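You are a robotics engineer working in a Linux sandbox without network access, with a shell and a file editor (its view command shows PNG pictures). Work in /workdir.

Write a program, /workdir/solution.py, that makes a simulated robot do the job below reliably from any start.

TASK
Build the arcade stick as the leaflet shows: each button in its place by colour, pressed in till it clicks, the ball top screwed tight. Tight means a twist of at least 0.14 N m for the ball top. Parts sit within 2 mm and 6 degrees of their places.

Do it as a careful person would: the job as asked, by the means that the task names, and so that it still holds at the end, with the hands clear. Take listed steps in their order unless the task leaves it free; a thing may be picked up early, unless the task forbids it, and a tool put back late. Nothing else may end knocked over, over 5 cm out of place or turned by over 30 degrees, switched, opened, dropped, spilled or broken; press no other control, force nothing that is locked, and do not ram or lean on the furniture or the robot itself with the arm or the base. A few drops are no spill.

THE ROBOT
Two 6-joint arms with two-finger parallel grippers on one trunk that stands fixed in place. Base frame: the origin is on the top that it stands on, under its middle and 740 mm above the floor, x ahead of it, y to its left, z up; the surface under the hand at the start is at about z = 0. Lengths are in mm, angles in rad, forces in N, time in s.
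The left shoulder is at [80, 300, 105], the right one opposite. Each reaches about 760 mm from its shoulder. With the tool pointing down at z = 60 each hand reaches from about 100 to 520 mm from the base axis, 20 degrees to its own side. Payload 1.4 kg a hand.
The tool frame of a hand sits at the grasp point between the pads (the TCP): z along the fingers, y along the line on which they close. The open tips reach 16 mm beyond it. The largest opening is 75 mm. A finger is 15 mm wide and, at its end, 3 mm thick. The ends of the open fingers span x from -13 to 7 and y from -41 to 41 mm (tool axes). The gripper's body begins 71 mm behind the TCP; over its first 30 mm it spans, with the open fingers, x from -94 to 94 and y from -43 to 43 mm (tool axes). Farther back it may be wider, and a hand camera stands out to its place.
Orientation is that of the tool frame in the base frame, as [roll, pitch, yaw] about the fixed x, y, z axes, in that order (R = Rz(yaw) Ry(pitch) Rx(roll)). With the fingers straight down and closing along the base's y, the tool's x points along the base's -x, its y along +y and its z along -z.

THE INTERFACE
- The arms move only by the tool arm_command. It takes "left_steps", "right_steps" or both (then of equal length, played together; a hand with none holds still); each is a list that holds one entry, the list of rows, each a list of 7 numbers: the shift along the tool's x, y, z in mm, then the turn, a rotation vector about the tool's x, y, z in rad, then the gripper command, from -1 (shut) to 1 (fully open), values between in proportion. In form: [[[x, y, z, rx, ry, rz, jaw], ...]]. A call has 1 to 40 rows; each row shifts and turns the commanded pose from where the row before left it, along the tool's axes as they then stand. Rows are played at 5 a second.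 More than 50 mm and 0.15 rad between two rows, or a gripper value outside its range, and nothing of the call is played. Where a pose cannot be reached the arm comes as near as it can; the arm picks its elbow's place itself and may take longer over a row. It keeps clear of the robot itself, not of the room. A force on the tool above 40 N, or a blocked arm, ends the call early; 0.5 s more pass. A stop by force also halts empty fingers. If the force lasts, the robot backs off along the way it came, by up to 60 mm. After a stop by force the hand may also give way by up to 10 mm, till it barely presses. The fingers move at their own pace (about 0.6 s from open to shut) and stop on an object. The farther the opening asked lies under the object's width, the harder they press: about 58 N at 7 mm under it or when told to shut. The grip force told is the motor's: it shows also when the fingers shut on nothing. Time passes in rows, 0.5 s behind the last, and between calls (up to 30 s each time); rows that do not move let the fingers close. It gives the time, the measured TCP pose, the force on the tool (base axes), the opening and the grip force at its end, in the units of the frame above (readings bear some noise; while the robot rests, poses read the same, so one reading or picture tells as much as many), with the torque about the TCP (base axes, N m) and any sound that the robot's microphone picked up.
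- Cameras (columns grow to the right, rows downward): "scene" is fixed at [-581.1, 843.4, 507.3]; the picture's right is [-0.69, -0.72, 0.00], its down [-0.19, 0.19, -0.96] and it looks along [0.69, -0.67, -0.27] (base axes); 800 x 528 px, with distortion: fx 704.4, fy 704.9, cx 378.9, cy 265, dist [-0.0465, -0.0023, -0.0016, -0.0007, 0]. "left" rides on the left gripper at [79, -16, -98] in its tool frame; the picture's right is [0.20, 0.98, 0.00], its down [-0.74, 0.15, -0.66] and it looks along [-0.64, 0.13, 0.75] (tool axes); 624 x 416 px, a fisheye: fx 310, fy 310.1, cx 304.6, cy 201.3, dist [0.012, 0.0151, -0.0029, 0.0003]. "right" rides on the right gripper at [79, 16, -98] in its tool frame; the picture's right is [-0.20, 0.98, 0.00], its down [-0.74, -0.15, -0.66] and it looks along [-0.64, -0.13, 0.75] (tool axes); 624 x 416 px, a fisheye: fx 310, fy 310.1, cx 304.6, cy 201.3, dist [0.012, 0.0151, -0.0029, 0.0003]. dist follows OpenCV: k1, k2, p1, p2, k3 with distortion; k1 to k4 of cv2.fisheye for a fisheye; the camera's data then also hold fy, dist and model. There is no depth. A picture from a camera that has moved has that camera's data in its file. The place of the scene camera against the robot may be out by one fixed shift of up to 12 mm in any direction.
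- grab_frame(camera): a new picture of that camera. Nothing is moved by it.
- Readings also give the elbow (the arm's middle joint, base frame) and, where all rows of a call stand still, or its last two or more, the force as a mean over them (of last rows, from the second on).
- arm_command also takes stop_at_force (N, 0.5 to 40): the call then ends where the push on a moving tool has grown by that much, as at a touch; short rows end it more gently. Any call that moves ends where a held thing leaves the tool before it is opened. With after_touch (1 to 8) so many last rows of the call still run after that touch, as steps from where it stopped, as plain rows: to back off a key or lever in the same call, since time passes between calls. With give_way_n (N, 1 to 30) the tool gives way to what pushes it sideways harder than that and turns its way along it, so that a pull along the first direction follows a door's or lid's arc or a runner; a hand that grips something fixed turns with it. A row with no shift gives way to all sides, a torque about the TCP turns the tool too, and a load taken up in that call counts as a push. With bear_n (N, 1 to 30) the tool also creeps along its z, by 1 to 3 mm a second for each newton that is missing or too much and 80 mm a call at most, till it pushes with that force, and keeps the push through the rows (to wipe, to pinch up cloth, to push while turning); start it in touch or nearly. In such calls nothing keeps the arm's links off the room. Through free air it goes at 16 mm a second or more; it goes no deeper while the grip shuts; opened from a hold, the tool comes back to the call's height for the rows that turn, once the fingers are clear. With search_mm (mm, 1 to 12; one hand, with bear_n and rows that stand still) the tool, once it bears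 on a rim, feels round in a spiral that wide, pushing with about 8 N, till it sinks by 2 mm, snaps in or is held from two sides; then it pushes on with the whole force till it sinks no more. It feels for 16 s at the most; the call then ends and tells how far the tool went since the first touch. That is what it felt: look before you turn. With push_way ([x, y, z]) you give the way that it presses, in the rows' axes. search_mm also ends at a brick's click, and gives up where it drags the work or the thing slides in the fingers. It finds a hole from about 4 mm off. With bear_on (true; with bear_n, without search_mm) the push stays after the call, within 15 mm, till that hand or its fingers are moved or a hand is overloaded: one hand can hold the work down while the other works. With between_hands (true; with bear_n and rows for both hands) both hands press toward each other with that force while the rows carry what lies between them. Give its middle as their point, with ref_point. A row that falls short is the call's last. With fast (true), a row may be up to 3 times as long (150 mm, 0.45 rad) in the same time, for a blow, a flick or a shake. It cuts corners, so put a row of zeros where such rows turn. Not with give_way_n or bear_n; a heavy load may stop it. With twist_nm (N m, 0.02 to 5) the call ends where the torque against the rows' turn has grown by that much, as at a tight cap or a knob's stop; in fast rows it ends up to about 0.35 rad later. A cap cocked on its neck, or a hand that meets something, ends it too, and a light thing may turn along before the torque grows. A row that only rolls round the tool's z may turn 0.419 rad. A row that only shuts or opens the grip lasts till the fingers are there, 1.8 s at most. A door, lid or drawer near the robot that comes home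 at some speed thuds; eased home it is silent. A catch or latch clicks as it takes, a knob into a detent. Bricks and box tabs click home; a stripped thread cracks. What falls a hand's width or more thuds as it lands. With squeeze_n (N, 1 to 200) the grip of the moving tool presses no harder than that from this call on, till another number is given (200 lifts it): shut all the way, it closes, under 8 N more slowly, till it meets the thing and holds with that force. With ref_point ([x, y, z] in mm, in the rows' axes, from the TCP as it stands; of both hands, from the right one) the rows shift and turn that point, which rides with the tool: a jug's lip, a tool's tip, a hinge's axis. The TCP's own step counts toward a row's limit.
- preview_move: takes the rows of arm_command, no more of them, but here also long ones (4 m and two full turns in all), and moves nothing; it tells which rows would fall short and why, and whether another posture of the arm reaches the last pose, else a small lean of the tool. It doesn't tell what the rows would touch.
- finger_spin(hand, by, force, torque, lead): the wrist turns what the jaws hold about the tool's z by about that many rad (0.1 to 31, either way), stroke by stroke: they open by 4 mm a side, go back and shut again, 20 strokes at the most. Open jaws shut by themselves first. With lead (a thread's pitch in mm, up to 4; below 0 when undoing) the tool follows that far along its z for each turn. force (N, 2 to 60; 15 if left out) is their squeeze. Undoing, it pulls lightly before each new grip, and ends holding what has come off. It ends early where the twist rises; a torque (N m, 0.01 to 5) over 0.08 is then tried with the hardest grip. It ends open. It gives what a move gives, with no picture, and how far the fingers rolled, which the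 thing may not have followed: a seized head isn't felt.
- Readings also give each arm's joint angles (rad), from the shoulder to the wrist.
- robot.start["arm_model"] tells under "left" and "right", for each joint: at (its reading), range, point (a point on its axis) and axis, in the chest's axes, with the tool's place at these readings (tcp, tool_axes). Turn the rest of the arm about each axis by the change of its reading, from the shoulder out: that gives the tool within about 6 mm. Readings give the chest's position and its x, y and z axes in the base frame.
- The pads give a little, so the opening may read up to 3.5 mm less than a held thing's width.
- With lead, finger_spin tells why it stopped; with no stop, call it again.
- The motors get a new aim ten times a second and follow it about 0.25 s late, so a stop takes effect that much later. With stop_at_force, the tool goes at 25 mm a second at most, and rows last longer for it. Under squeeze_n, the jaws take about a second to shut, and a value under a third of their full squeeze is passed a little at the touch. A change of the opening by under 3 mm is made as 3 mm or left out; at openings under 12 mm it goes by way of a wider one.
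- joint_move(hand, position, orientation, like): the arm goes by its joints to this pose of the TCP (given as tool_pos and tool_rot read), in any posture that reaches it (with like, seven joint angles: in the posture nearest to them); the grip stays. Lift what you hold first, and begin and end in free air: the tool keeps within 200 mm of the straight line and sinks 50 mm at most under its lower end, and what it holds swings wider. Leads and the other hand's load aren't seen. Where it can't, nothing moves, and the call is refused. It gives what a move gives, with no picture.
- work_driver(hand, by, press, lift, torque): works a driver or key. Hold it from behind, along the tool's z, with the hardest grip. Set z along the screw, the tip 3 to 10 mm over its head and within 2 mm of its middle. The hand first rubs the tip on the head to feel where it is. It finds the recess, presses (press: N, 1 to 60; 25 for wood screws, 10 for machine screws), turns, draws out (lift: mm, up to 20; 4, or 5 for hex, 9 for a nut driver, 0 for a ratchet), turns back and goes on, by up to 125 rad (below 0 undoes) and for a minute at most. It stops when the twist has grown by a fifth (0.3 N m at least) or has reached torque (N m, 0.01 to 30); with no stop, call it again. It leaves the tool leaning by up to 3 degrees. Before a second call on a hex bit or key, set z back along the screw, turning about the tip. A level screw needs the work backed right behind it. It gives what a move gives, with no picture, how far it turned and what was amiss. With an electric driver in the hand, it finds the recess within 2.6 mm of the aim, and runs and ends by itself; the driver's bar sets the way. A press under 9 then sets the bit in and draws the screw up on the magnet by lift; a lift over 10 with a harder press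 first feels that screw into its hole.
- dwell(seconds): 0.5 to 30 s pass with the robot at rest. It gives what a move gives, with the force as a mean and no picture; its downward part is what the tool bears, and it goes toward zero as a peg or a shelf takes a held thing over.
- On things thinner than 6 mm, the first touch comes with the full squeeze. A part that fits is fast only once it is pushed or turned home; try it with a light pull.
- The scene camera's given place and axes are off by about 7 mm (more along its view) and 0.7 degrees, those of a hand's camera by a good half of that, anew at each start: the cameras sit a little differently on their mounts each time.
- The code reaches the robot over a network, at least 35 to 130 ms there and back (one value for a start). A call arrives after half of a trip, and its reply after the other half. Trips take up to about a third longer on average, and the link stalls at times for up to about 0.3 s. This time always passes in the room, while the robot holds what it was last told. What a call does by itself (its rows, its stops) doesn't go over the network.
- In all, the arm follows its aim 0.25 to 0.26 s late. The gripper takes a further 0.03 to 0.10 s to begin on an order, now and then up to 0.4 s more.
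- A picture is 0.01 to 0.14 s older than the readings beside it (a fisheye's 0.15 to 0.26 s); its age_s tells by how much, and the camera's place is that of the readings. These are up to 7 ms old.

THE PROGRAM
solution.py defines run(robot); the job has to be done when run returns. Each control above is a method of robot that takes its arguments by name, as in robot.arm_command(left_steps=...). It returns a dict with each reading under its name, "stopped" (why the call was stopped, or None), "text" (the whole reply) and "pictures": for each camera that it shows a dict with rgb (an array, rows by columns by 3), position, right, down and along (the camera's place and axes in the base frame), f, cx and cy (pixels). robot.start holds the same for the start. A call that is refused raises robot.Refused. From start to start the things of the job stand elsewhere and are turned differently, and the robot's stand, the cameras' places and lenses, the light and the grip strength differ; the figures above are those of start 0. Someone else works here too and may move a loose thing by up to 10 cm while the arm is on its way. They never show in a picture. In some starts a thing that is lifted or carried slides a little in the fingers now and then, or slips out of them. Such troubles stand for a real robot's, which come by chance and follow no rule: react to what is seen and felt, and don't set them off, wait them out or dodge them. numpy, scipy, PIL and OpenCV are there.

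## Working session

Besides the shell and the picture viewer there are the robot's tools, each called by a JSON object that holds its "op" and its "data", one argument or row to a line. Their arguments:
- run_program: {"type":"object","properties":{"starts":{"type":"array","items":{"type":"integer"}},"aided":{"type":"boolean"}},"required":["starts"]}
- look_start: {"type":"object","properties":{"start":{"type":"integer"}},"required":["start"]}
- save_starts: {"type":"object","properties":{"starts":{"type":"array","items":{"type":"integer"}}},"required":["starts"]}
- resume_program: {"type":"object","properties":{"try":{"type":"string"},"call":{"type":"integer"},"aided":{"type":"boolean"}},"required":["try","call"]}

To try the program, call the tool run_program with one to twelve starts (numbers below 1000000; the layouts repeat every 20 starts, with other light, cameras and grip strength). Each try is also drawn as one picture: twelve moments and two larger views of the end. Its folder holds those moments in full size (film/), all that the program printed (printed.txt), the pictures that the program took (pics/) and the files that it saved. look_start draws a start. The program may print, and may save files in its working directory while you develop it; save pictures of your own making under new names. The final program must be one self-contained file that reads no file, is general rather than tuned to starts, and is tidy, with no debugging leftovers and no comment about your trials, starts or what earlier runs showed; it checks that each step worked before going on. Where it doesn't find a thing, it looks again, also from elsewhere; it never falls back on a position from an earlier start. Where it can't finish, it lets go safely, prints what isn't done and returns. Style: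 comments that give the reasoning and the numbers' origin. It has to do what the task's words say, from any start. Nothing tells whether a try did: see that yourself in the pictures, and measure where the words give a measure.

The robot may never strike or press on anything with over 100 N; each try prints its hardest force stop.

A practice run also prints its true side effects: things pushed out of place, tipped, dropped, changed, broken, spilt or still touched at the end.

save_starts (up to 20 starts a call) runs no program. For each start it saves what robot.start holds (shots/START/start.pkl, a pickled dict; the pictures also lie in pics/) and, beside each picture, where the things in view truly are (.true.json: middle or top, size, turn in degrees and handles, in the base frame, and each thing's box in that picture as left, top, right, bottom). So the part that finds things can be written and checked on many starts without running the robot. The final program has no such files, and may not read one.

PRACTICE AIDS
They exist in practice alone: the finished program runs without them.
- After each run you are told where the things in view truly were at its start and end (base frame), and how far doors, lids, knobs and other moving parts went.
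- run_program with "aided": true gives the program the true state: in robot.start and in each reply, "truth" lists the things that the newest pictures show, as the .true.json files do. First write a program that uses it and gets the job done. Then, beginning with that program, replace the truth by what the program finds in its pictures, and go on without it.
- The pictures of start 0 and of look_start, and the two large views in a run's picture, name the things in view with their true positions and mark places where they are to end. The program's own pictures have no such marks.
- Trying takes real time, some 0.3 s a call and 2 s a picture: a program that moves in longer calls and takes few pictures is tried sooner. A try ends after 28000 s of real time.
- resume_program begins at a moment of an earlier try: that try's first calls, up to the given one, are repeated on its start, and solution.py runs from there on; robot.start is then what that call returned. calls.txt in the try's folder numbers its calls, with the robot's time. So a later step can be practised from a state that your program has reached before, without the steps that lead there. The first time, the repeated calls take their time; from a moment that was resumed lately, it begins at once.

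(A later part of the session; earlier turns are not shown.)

View /workdir/w/scenes.png

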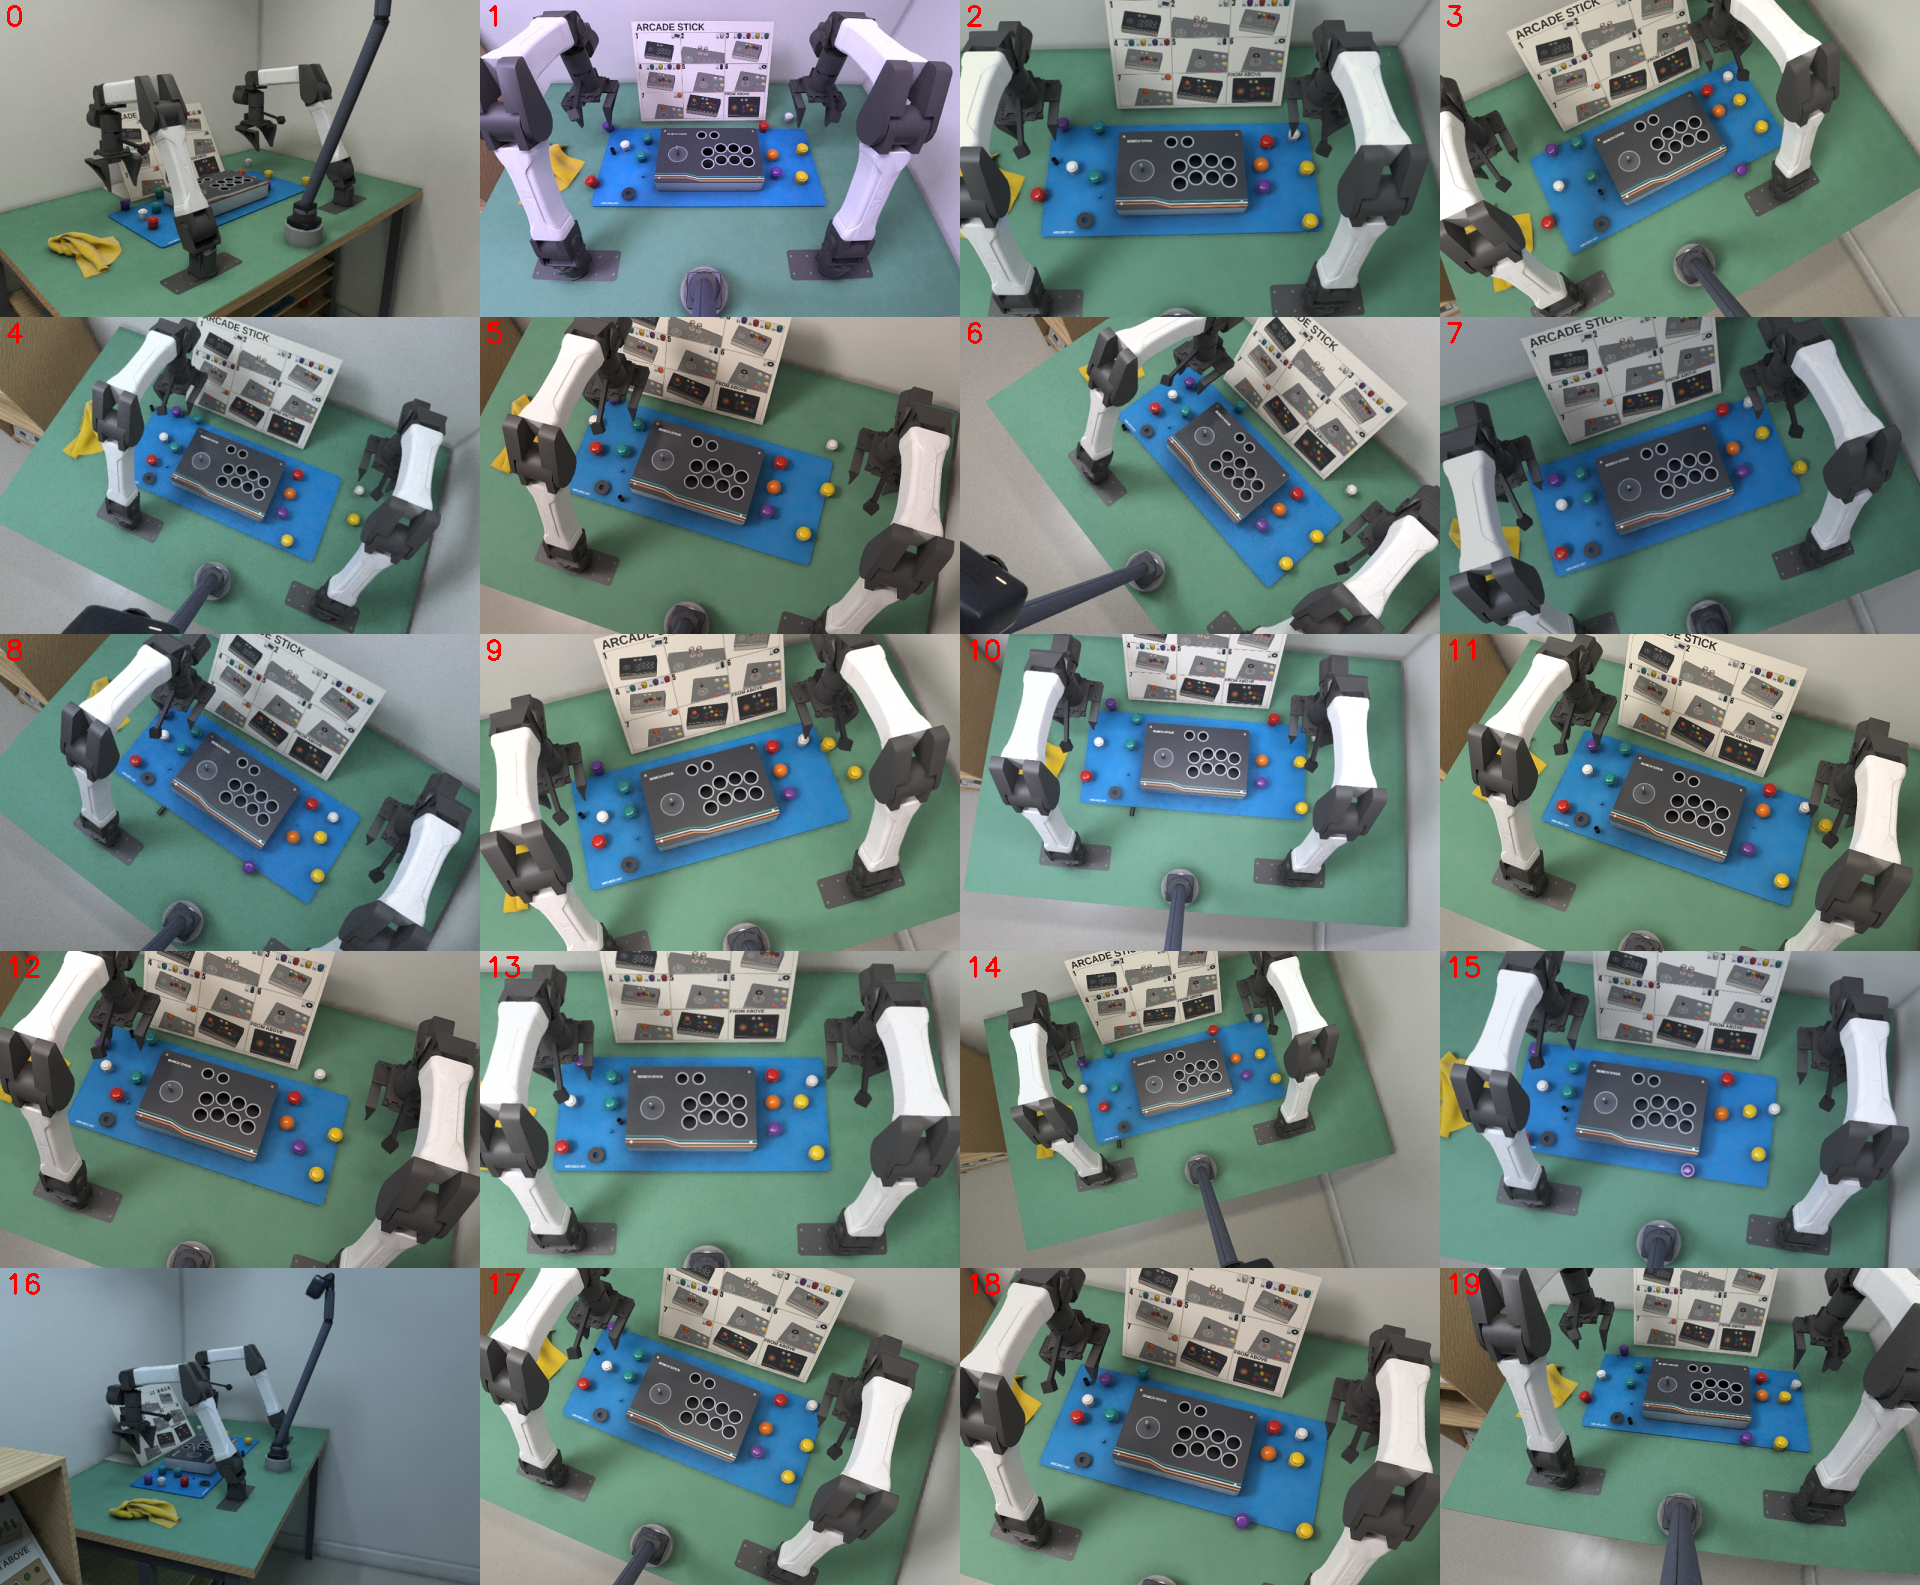

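```bash
cd /workdir && python3 -c "
import pickle, json, cv2, numpy as np
d=pickle.load(open(f'shots/1/start.pkl','rb'))
im=d['pictures']['scene']['rgb'][:,:,::-1]
cv2.imwrite('w/a.png',cv2.resize(im[25:215,240:500],None,fx=5,fy=5,interpolation=cv2.INTER_CUBIC))
cv2.imwrite('w/b.png',cv2.resize(im[180:360,160:600],None,fx=4,fy=4,interpolation=cv2.INTER_CUBIC))
"

```

```text
(no output)
```

View /workdir/w/a.png

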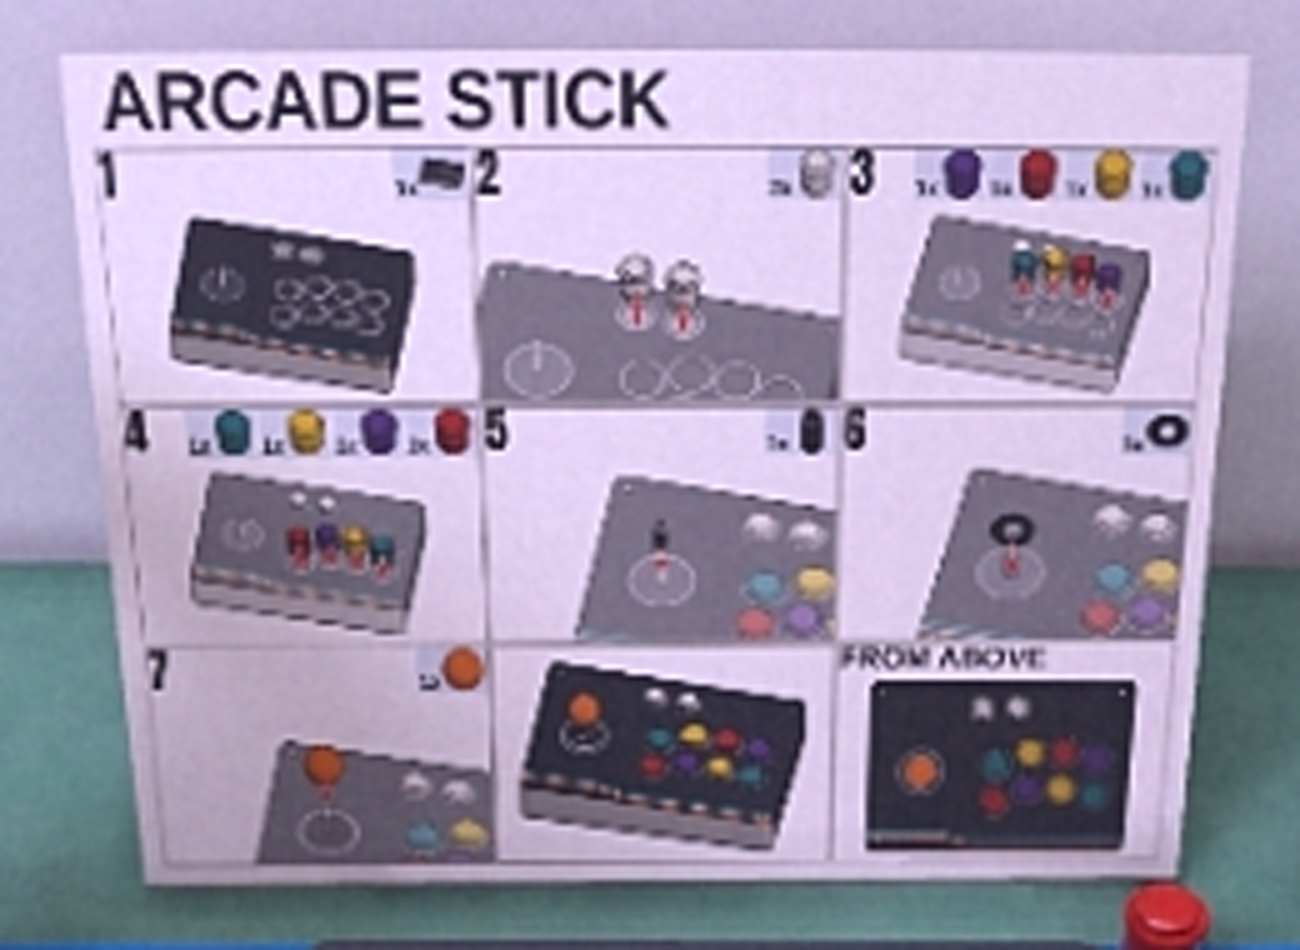

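View /workdir/w/b.png

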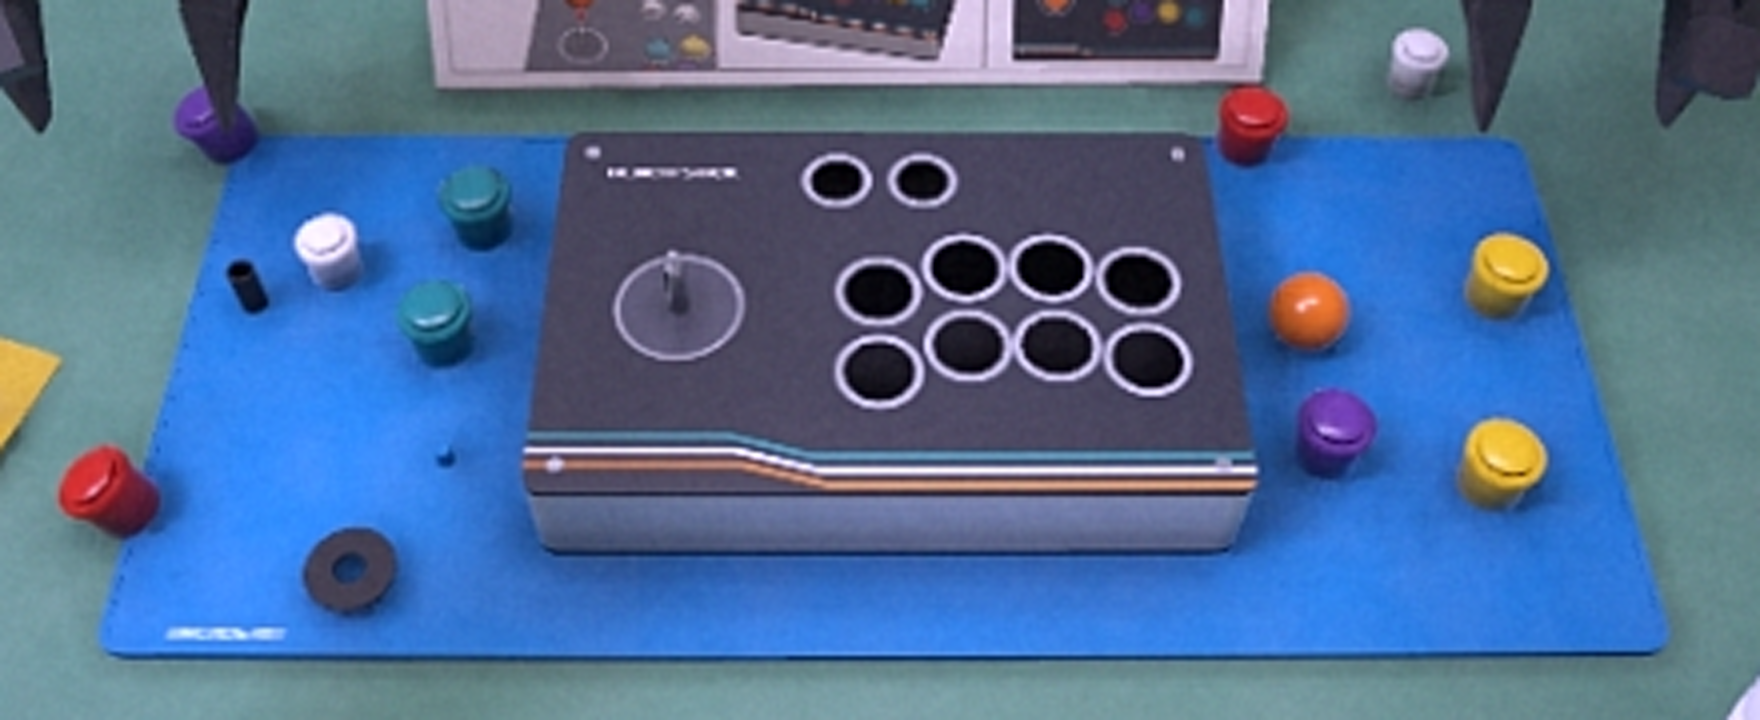

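```bash
cd /workdir && cat > w/cam.py <<'EOF'
import numpy as np, cv2, pickle, json
def camR(p): return np.array([p['right'],p['down'],p['along']],float)
def proj(p,X):
    X=np.asarray(X,float); c=(X-np.array(p['position']))@camR(p).T
    return projc(p,c)
def projc(p,c):
    d=np.array(p['dist'])
    if p['model']=='fisheye':
        r=np.hypot(c[...,0],c[...,1]); th=np.arctan2(r,c[...,2]); t2=th*th
        td=th*(1+t2*(d[0]+t2*(d[1]+t2*(d[2]+t2*d[3]))))
        s=td/np.maximum(r,1e-9); x=c[...,0]*s; y=c[...,1]*s
    else:
        a=c[...,0]/c[...,2]; b=c[...,1]/c[...,2]; r2=a*a+b*b
        k=1+r2*(d[0]+r2*(d[1]+r2*d[4]))
        x=a*k+2*d[2]*a*b+d[3]*(r2+2*a*a); y=b*k+d[2]*(r2+2*b*b)+2*d[3]*a*b
    return np.stack([p['f']*x+p['cx'],p['fy']*y+p['cy']],-1)
def start(s): return pickle.load(open(f'/workdir/shots/{s}/start.pkl','rb'))
def truth(s):
    T={}
    for c in ['scene','left','right']:
        for t in json.load(open(f'/workdir/shots/{s}/pics/000_{c}.true.json'))['things']:
            T[(t['name'],tuple(t['centre']))]=t
    return list(T.values())
def warp(p,O,U,V,w,h):
    u,v=np.meshgrid(np.arange(w),np.arange(h))
    X=np.array(O,float)+u[...,None]*np.array(U,float)+v[...,None]*np.array(V,float)
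    m=proj(p,X).astype(np.float32)
    return cv2.remap(np.ascontiguousarray(p['rgb']),m[...,0],m[...,1],cv2.INTER_CUBIC)
EOF
python3 -c "
import sys; sys.path.insert(0,'w')
from cam import *
ims=[];im2=[]
for s in range(20):
    d=start(s); p=d['pictures']['scene']
    c=[t for t in truth(s) if t['name']=='arcade stick case'][0]['centre']
    a=np.radians(28)
    V=-np.array([np.sin(a),0,np.cos(a)])
    O=np.array([c[0]+180,c[1]+110,0])-V*150
    im=warp(p,O,[0,-0.8,0],V*0.8,470,210)[:,:,::-1].copy()
    cv2.putText(im,str(s),(5,25),0,0.9,(0,0,255),2)
    ims.append(im)
cv2.imwrite('w/a.png',np.vstack([np.hstack(ims[i*4:i*4+4]) for i in range(5)]))
"

```

```text
(no output)
```

View /workdir/w/a.png

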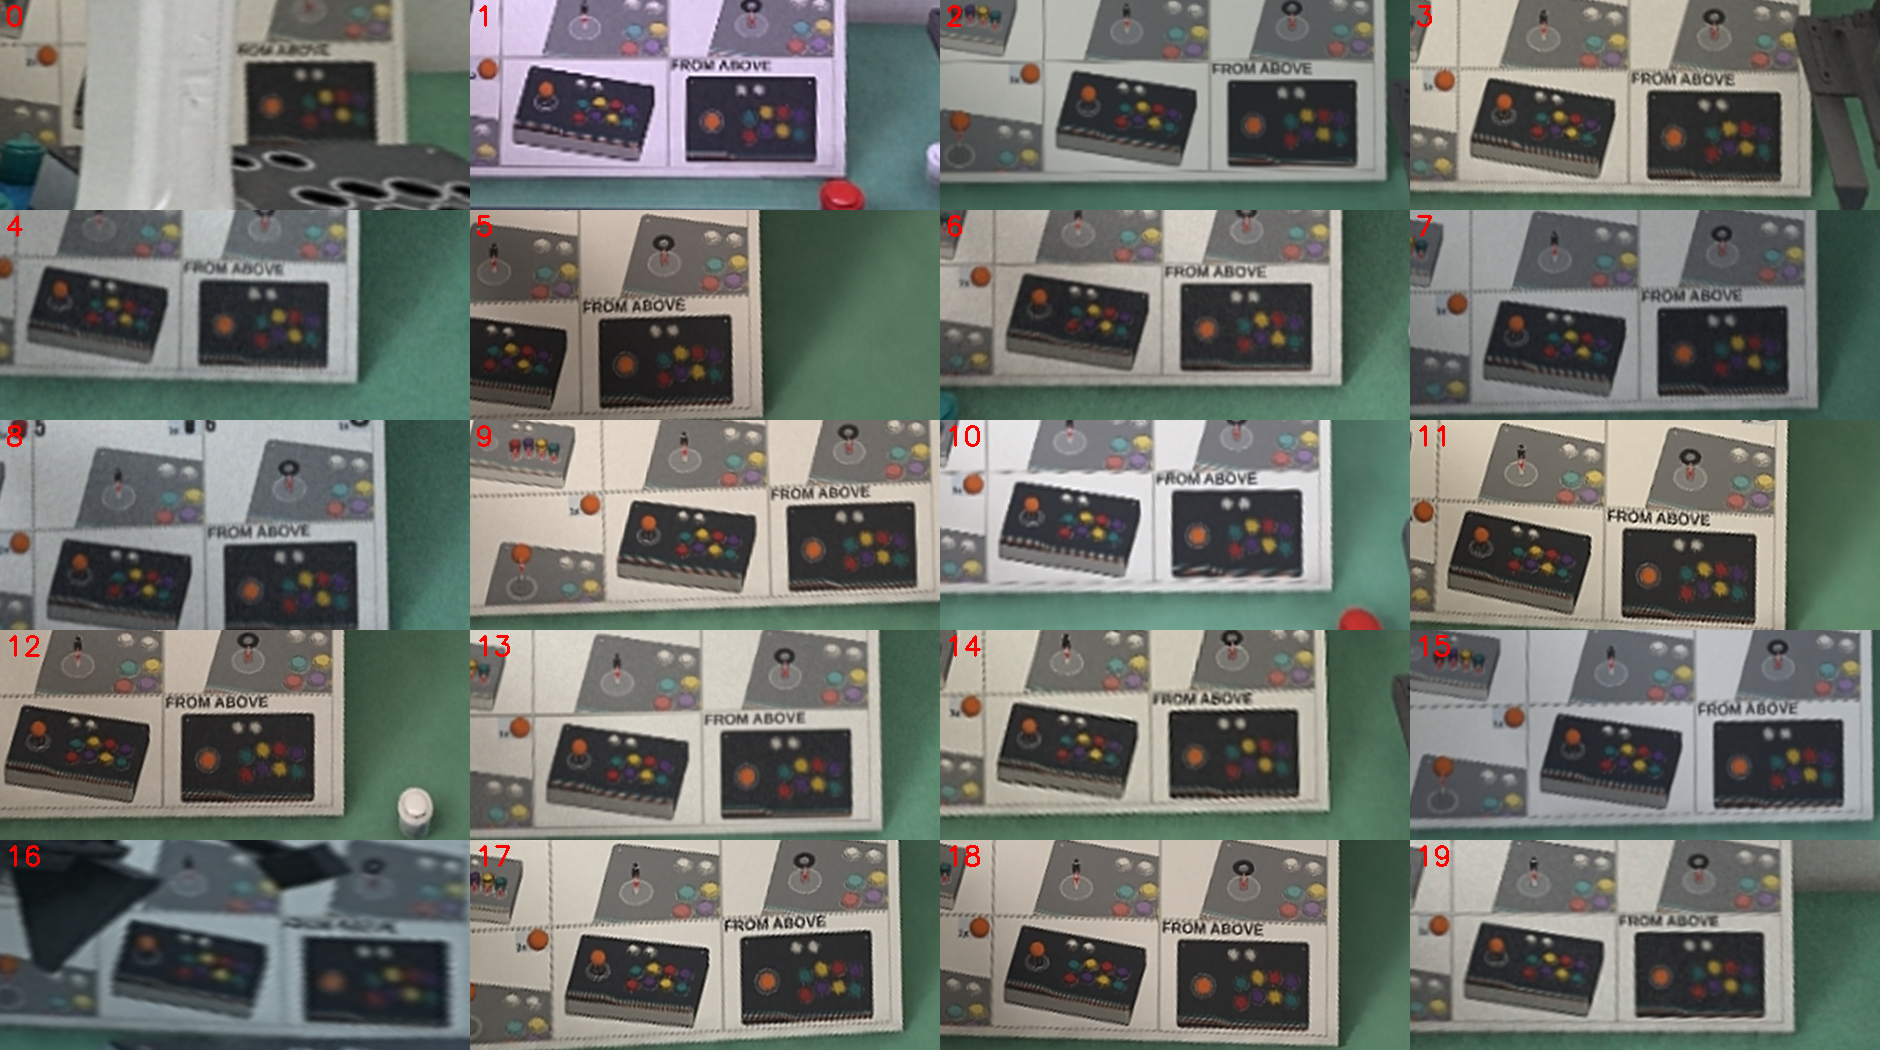

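```bash
cd /workdir && cat > solution.py <<'EOF'
import numpy as np, pickle, os, time, sys
from scipy.spatial.transform import Rotation as Rot
def pose(r,h):
    return np.array(r[h+'_tool_pos'],float), Rot.from_euler('xyz',r[h+'_tool_rot']).as_matrix()
def rows(p0,R0,p1,R1,jaw,step=30,ang=0.12):
    rv=Rot.from_matrix(R0.T@R1).as_rotvec()
    n=int(max(1,np.ceil(np.linalg.norm(p1-p0)/step),np.ceil(np.linalg.norm(rv)/ang)))
    out=[];R=R0
    for i in range(n):
        out.append([*(R.T@((p1-p0)/n)),*(rv/n),jaw]); R=R@Rot.from_rotvec(rv/n).as_matrix()
    return [[float(x) for x in r] for r in out]
def down(yaw=0,pitch=0):
    return Rot.from_euler('z',yaw).as_matrix()@Rot.from_euler('y',pitch).as_matrix()@np.diag([-1.,1,-1])
def run(robot):
    print(os.getcwd(), os.listdir('.'), os.path.exists('/workdir/w/cam.py'), os.cpu_count(), sys.version)
    print([a for a in dir(robot) if not a.startswith('_')])
    log=[]
    r=robot.start
    cmd={h:pose(r,h) for h in ('left','right')}
    def go(h,p,R,jaw=1,**kw):
        p=np.array(p,float)
        t=time.time()
        r=robot.arm_command(**{h+'_steps':[rows(*cmd[h],p,R,jaw)]},**kw)
        cmd[h]=(p,R)
        q,Q=pose(r,h)
        print(h,'cmd',p,'err',np.round(q-p,1),np.round(np.degrees(Rot.from_matrix(Q@R.T).as_rotvec()),2),'F',r[h+'_wrist_force'],'t',r['time'],'pics',list(r.get('pictures',{})),'real',round(time.time()-t,2))
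        log.append(r)
        return r
    def pic(c):
        t=time.time()
        r=robot.grab_frame(camera=c); log.append(r)
        print('pic',c,round(time.time()-t,2))
        return r
    r=go('left',[400,297,200],down())
    print(r['text']); print(r.keys())
    r=pic('left'); print(r['text']); print(r.keys()); print(r.get('truth'))
    for i in range(3): go('left',[400,297,200],down())
    go('left',[250,250,220],down(0,0.35)); pic('left')
    go('left',[330,60,200],down(-0.5,0.3)); pic('left')
    go('left',[360,0,130],down(-0.7,0)); pic('left')
    go('left',[360,0,130],down(-0.7,0),jaw=0); pic('left')
    go('left',[360,0,130],down(-0.7,0),jaw=-1); pic('left')
    go('left',[360,-40,100],down(-0.7,0),jaw=0); pic('left')
    go('left',[360,70,125],down(-0.7,0),jaw=1); pic('left'); pic('scene')
    go('left',[300,250,200],down(0,0))
    go('right',[400,-297,200],down())
    go('right',[250,-250,220],down(0,0.35)); pic('right')
    go('right',[330,-100,200],down(0.5,0.3)); pic('right')
    go('right',[360,-60,100],down(0.6,0),jaw=0); pic('right')
    go('right',[360,70,125],down(0.8,0),jaw=0); pic('right'); pic('scene')
    print(robot.preview_move(right_steps=[[[0,0,-100,0,0,0,1],[-300,0,0,0,0,0,1]]])['text'])
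    pickle.dump(log,open('log.pkl','wb'))
EOF
```

```text
(no output)
```

{"op": "run_program", "data": {
  "starts": [1],
  "aided": true
}}

```text
start 1: the program ran to its end; ended at 18 s after 32 calls; force stops 0; side effects: none; picture: runs/003_start1/film.png
truly, at the start (base frame, mm): shaft sleeve middle [386.0, 276.0, 17.0], turned -178.0 degrees; dust washer middle [245.0, 206.0, 12.0], turned -90.0 degrees; teal button middle [430.0, 176.0, 20.0], turned -90.0 degrees; yellow button middle [390.0, -298.0, 20.0], turned 45.0 degrees; red button middle [276.0, 310.0, 19.0], turned 74.0 degrees; purple button middle [305.0, -204.0, 20.0], turned -90.0 degrees; red button middle [483.0, -193.0, 20.0], turned -102.0 degrees; purple button middle [484.0, 312.0, 19.0], turned -74.0 degrees; yellow button middle [289.0, -273.0, 20.0], turned -135.0 degrees; teal button middle [363.0, 185.0, 20.0], turned 14.0 degrees; small white button middle [403.0, 240.0, 20.0], turned -20.0 degrees; small white button middle [530.0, -286.0, 16.0], turned 120.0 degrees; ball top middle [370.0, -204.0, 21.0], turned -90.0 degrees; microfibre cloth middle [335.0, 462.0, 15.0], its own corners [[419.0, 430.0, 9.0], [357.0, 485.0, 1.0], [215.0, 510.0, 1.0], [357.0, 359.0, 1.0]], 26% lying open; arcade stick case middle [350.0, -14.0, 48.0], turned -90.0 degrees; arcade kit mat middle [350.0, -14.0, 7.0], turned -90.0 degrees
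truly, at the end (base frame, mm): shaft sleeve middle [386.0, 276.0, 17.0], turned -178.0 degrees; dust washer middle [245.0, 206.0, 12.0], turned -90.0 degrees; teal button middle [430.0, 176.0, 20.0], turned -90.0 degrees; yellow button middle [390.0, -298.0, 20.0], turned 45.0 degrees; red button middle [276.0, 310.0, 19.0], turned 74.0 degrees; purple button middle [305.0, -204.0, 20.0], turned -90.0 degrees; red button middle [483.0, -193.0, 20.0], turned -102.0 degrees; purple button middle [484.0, 312.0, 19.0], turned -74.0 degrees; yellow button middle [289.0, -273.0, 20.0], turned -135.0 degrees; teal button middle [363.0, 185.0, 20.0], turned 14.0 degrees; small white button middle [403.0, 240.0, 20.0], turned -20.0 degrees; small white button middle [530.0, -286.0, 16.0], turned 120.0 degrees; ball top middle [370.0, -204.0, 21.0], turned -90.0 degrees; microfibre cloth middle [335.0, 462.0, 15.0], its own corners [[419.0, 430.0, 9.0], [357.0, 485.0, 1.0], [215.0, 510.0, 1.0], [357.0, 359.0, 1.0]], 26% lying open; arcade stick leaflet middle [621.0, 3.0, 133.0], turned -89.0 degrees; arcade stick case middle [350.0, -14.0, 48.0], turned -90.0 degrees
ase', 'centre': [350.0, -14.0, 48.0], 'size': [290.0, 190.0, 87.0], 'yaw': -90.0, 'tilt': 0, 'foot_top_z': [4.0, 91.0]}, {'name': 'arcade kit mat', 'centre': [350.0, -14.0, 7.0], 'size': [640.0, 280.0, 13.0], 'yaw': -90.0, 'tilt': 0, 'foot_top_z': [0.0, 13.0]}]
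left cmd [400. 297. 200.] err [ -1.2   0.2 -45.5] [-0.26 -0.52  0.32] F [-2.2, -0.6, -2.1] t 1.8 pics [] real 0.3
left cmd [400. 297. 200.] err [ -1.2   0.2 -45.5] [-0.26 -0.52  0.32] F [-2.7, 0.1, -0.9] t 2.5 pics [] real 0.3
left cmd [400. 297. 200.] err [ -1.2   0.2 -45.5] [-0.26 -0.52  0.32] F [-1.9, -1.1, -1.0] t 3.2 pics [] real 0.3
left cmd [250. 250. 220.] err [140.6  45.7 -66.3] [ -0.29 -19.48   0.2 ] F [2.6, 0.7, 0.1] t 4.0 pics [] real 0.33
pic left 0.78
left cmd [330.  60. 200.] err [ 66.5 216.8 -45.9] [ -4.25 -16.93  25.59] F [-3.3, 0.6, -1.5] t 4.8 pics [] real 0.35
pic left 0.69
left cmd [360.   0. 130.] err [107.3 235.5 -26.5] [ -4.27 -16.77  26.45] F [-1.2, -0.1, -0.1] t 6.2 pics [] real 0.61
pic left 1.41
left cmd [360.   0. 130.] err [107.5 234.9 -28.8] [ -4.06 -16.88  26.21] F [1.5, -0.3, -0.8] t 7.2 pics [] real 0.37
pic left 0.7
left cmd [360.   0. 130.] err [108.5 235.2 -27.2] [ -4.19 -16.88  26.19] F [-2.1, 0.1, -0.4] t 8.2 pics [] real 0.54
pic left 0.77
left cmd [360. -40. 100.] err [133.3 240.4 -21.1] [ -4.3  -16.72  25.39] F [-3.2, 1.2, -1.1] t 9.2 pics [] real 0.4
pic left 0.7
left cmd [360.  70. 125.] err [ 80.8 227.5 -36.8] [ -3.58 -16.55  26.13] F [2.1, 0.7, -0.3] t 10.6 pics [] real 0.55
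pic left 0.9
pic scene 0.83
left cmd [300. 250. 200.] err [ -8.6 184.9 -79.8] [ -3.71 -17.05  25.95] F [1.0, 0.5, 0.3] t 12.6 pics [] real 0.75
right cmd [ 400. -297.  200.] err [ -2.   -0.1 -45.8] [ 0.21 -0.29 -0.32] F [-2.4, -0.1, -1.0] t 13.6 pics [] real 0.37
right cmd [ 250. -250.  220.] err [139.5 -44.8 -67.5] [  0.2  -19.37  -0.07] F [0.4, -0.2, -0.9] t 14.3 pics [] real 0.32
pic right 0.77
right cmd [ 330. -100.  200.] err [  67.5 -178.   -46.4] [  4.02 -17.05 -25.32] F [-2.2, 0.3, -1.8] t 15.1 pics [] real 0.34
pic right 0.81
right cmd [360. -60. 100.] err [ 110.3 -194.9  -29.4] [  4.04 -17.1  -25.98] F [0.2, 0.5, 0.4] t 16.5 pics [] real 0.54
pic right 1.26
right cmd [360.  70. 125.] err [ 157.5 -205.1  -13.5] [  4.08 -16.95 -25.37] F [-2.2, -1.2, -0.7] t 18.1 pics [] real 0.62
pic right 0.79
pic scene 0.79
right hand would fall short: row 1, 2 (row 1: joint 4 at its end (1 is at the shoulder); short by 61.0 mm and 0.0 rad; no clear posture reaches the last pose from here)
```

```bash
cd /workdir/runs/003_start1 && ls . pics | head -60 && cut -c1-600 printed.txt | head -70; cat calls.txt | cut -c1-200 | head -20
```

```text
.:
calls.txt
film
film.png
log.pkl
pics
printed.txt
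solution.py

pics:
000_left.json
000_left.png
000_right.json
000_right.png
000_scene.json
000_scene.png
002_left.json
002_left.png
007_left.json
007_left.png
009_left.json
009_left.png
012_left.json
012_left.png
014_left.json
014_left.png
016_left.json
016_left.png
018_left.json
018_left.png
020_left.json
020_left.png
021_scene.json
021_scene.png
025_right.json
025_right.png
027_right.json
027_right.png
030_right.json
030_right.png
032_right.json
032_right.png
033_scene.json
033_scene.png
/workdir/runs/003_start1 ['.link', 'solution.py', 'printed.txt', 'pics'] True 2 3.13.15 (main, Aug  5 2026, 12:25:43) [GCC 15.3.0]
['Refused', 'start']
left cmd [400. 297. 200.] err [ -1.3   0.2 -45.6] [-0.26 -0.4   0.32] F [-2.0, 0.4, -1.7] t 0.9 pics [] real 0.41
time: 0.9
left_tool_pos: [398.7, 297.2, 154.4]
left_tool_rot: [-3.137, 0.007, -3.136]
left_wrist_force: [-2.0, 0.4, -1.7]
left_moment: [0.0, -0.05, 0.0]
left_gripper_width: 75.1
left_grasp_force: 0.1
left_joint angles: [0.005, 0.447, 0.0, 1.159, 1.529, 1.566, 0.009]
left_elbow: [193.9, 299.1, 343.0]
left hand out of reach, approached as far as the arm can: row 2 (row 2: joint 4 at its end (1 is at the shoulder); short by 21.0 mm and 0.0 rad)
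right_tool_pos: [398.4, -297.9, 131.1]
right_tool_rot: [3.138, 0.002, 3.135]
right_wrist_force: [-0.4, 0.7, 0.6]
right_moment: [0.04, -0.04, 0.0]
right_gripper_width: 75.1
right_grasp_force: 0.1
right_joint angles: [0.003, 0.435, 0.0, 1.269, 1.436, 1.567, 0.01]
right_elbow: [191.0, -298.9, 345.0]
left joints allow a turn about the tool's z of: [2.094, -2.094]
chest position: [-0.0, -0.0, 105.0]
chest axes: [[1.0, 0.0, 0.0], [0.0, 1.0, 0.0], [0.0, 0.0, 1.0]]
head pan, tilt: [-0.012, 0.939]
dict_keys(['stopped', 'text', 'time', 'left_tool_pos', 'left_tool_rot', 'left_wrist_force', 'left_moment', 'left_gripper_width', 'left_grasp_force', 'left_joint angles', 'left_elbow', 'left hand out of reach, approached as far as the arm can', 'right_tool_pos', 'right_tool_rot', 'right_wrist_force', 'right_moment', 'right_gripper_width', 'right_grasp_force', 'right_joint angles', 'right_elbow', "left joints allow a turn about the tool's z of", 'chest position', 'chest axes', 'head pan, tilt', 'truth', 'pictures'])
pic left 1.22
taken
dict_keys(['stopped', 'text', 'taken', 'truth', 'pictures'])
[{'name': 'shaft sleeve', 'centre': [386.0, 276.0, 17.0], 'size': [13.0, 13.0, 25.0], 'yaw': -178.0, 'tilt': 0, 'foot_top_z': [4.0, 29.0]}, {'name': 'dust washer', 'centre': [245.0, 206.0, 12.0], 'size': [38.0, 38.0, 2.0], 'yaw': -90.0, 'tilt': 0, 'foot_top_z': [11.0, 13.0]}, {'name': 'teal button', 'centre': [430.0, 176.0, 20.0], 'size': [32.0, 32.0, 32.0], 'yaw': -90.0, 'tilt': 0, 'foot_top_z': [4.0, 36.0]}, {'name': 'yellow button', 'centre': [390.0, -298.0, 20.0], 'size': [32.0, 32.0, 32.0], 'yaw': 45.0, 'tilt': 0, 'foot_top_z': [4.0, 36.0]}, {'name': 'red button', 'centre': [276.0, 310.0,
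left cmd [400. 297. 200.] err [ -1.2   0.2 -45.5] [-0.26 -0.52  0.32] F [-2.2, -0.6, -2.1] t 1.8 pics [] real 0.3
left cmd [400. 297. 200.] err [ -1.2   0.2 -45.5] [-0.26 -0.52  0.32] F [-2.7, 0.1, -0.9] t 2.5 pics [] real 0.3
left cmd [400. 297. 200.] err [ -1.2   0.2 -45.5] [-0.26 -0.52  0.32] F [-1.9, -1.1, -1.0] t 3.2 pics [] real 0.3
left cmd [250. 250. 220.] err [140.6  45.7 -66.3] [ -0.29 -19.48   0.2 ] F [2.6, 0.7, 0.1] t 4.0 pics [] real 0.33
pic left 0.78
left cmd [330.  60. 200.] err [ 66.5 216.8 -45.9] [ -4.25 -16.93  25.59] F [-3.3, 0.6, -1.5] t 4.8 pics [] real 0.35
pic left 0.69
left cmd [360.   0. 130.] err [107.3 235.5 -26.5] [ -4.27 -16.77  26.45] F [-1.2, -0.1, -0.1] t 6.2 pics [] real 0.61
pic left 1.41
left cmd [360.   0. 130.] err [107.5 234.9 -28.8] [ -4.06 -16.88  26.21] F [1.5, -0.3, -0.8] t 7.2 pics [] real 0.37
pic left 0.7
left cmd [360.   0. 130.] err [108.5 235.2 -27.2] [ -4.19 -16.88  26.19] F [-2.1, 0.1, -0.4] t 8.2 pics [] real 0.54
pic left 0.77
left cmd [360. -40. 100.] err [133.3 240.4 -21.1] [ -4.3  -16.72  25.39] F [-3.2, 1.2, -1.1] t 9.2 pics [] real 0.4
pic left 0.7
left cmd [360.  70. 125.] err [ 80.8 227.5 -36.8] [ -3.58 -16.55  26.13] F [2.1, 0.7, -0.3] t 10.6 pics [] real 0.55
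pic left 0.9
pic scene 0.83
left cmd [300. 250. 200.] err [ -8.6 184.9 -79.8] [ -3.71 -17.05  25.95] F [1.0, 0.5, 0.3] t 12.6 pics [] real 0.75
right cmd [ 400. -297.  200.] err [ -2.   -0.1 -45.8] [ 0.21 -0.29 -0.32] F [-2.4, -0.1, -1.0] t 13.6 pics [] real 0.37
right cmd [ 250. -250.  220.] err [139.5 -44.8 -67.5] [  0.2  -19.37  -0.07] F [0.4, -0.2, -0.9] t 14.3 pics [] real 0.32
pic right 0.77
right cmd [ 330. -100.  200.] err [  67.5 -178.   -46.4] [  4.02 -17.05 -25.32] F [-2.2, 0.3, -1.8] t 15.1 pics [] real 0.34
pic right 0.81
right cmd [360. -60. 100.] err [ 110.3 -194.9  -29.4] [  4.04 -17.1  -25.98] F [0.2, 0.5, 0.4] t 16.5 pics [] real 0.54
pic right 1.26
right cmd [360.  70. 125.] err [ 157.5 -205.1  -13.5] [  4.08 -16.95 -25.37] F [-2.2, -1.2, -0.7] t 18.1 pics [] real 0.62
pic right 0.79
pic scene 0.79
right hand would fall short: row 1, 2 (row 1: joint 4 at its end (1 is at the shoulder); short by 61.0 mm and 0.0 rad; no clear posture reaches the last pose from here)
1 0.9 s arm_command
2 1.0 s grab_frame
3 1.8 s arm_command
4 2.5 s arm_command
5 3.2 s arm_command
6 4.0 s arm_command
7 4.0 s grab_frame
8 4.8 s arm_command
9 4.8 s grab_frame
10 6.2 s arm_command
11 6.2 s grab_frame
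12 7.2 s arm_command
13 7.2 s grab_frame
14 8.2 s arm_command
15 8.2 s grab_frame
16 9.2 s arm_command
17 9.2 s grab_frame
18 10.6 s arm_command
19 10.6 s grab_frame
20 10.7 s grab_frame
```

```bash
cd /workdir && cat > w/mont.py <<'EOF'
import sys, cv2, numpy as np
def mont(ims,cols,out,scale=1.0,labels=None):
    L=[]
    h=max(i.shape[0] for i in ims); w=max(i.shape[1] for i in ims)
    for k,i in enumerate(ims):
        if i.ndim==2: i=cv2.cvtColor(i,cv2.COLOR_GRAY2BGR)
        c=np.zeros((h,w,3),np.uint8); c[:i.shape[0],:i.shape[1]]=i
        if scale!=1: c=cv2.resize(c,None,fx=scale,fy=scale,interpolation=cv2.INTER_CUBIC if scale>1 else cv2.INTER_AREA)
        if labels: cv2.putText(c,str(labels[k]),(3,14),0,0.5,(255,0,255),1)
        L.append(c)
    while len(L)%cols: L.append(L[0]*0)
    cv2.imwrite(out,np.vstack([np.hstack(L[i:i+cols]) for i in range(0,len(L),cols)]))
if __name__=='__main__':
    cols=int(sys.argv[1]); sc=float(sys.argv[2]); fs=sys.argv[3:]
    mont([cv2.imread(f) for f in fs],cols,'/workdir/w/a.png',sc,[f.split('/')[-1] for f in fs])
EOF
cd runs/003_start1/pics; python3 /workdir/w/mont.py 2 1.3 012_left.png 014_left.png 016_left.png 018_left.png; cd /workdir; python3 -c "
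import cv2
im=cv2.imread('shots/0/pics/000_scene.png')
import numpy as np
a=cv2.resize(im[100:330,125:265],None,fx=4,fy=4,interpolation=cv2.INTER_CUBIC)
b=cv2.resize(im[100:330,370:510],None,fx=4,fy=4,interpolation=cv2.INTER_CUBIC)
cv2.imwrite('w/b.png',(255*(np.hstack([a,b])/255.)**0.6).astype('uint8'))"
```

```text
(no output)
```

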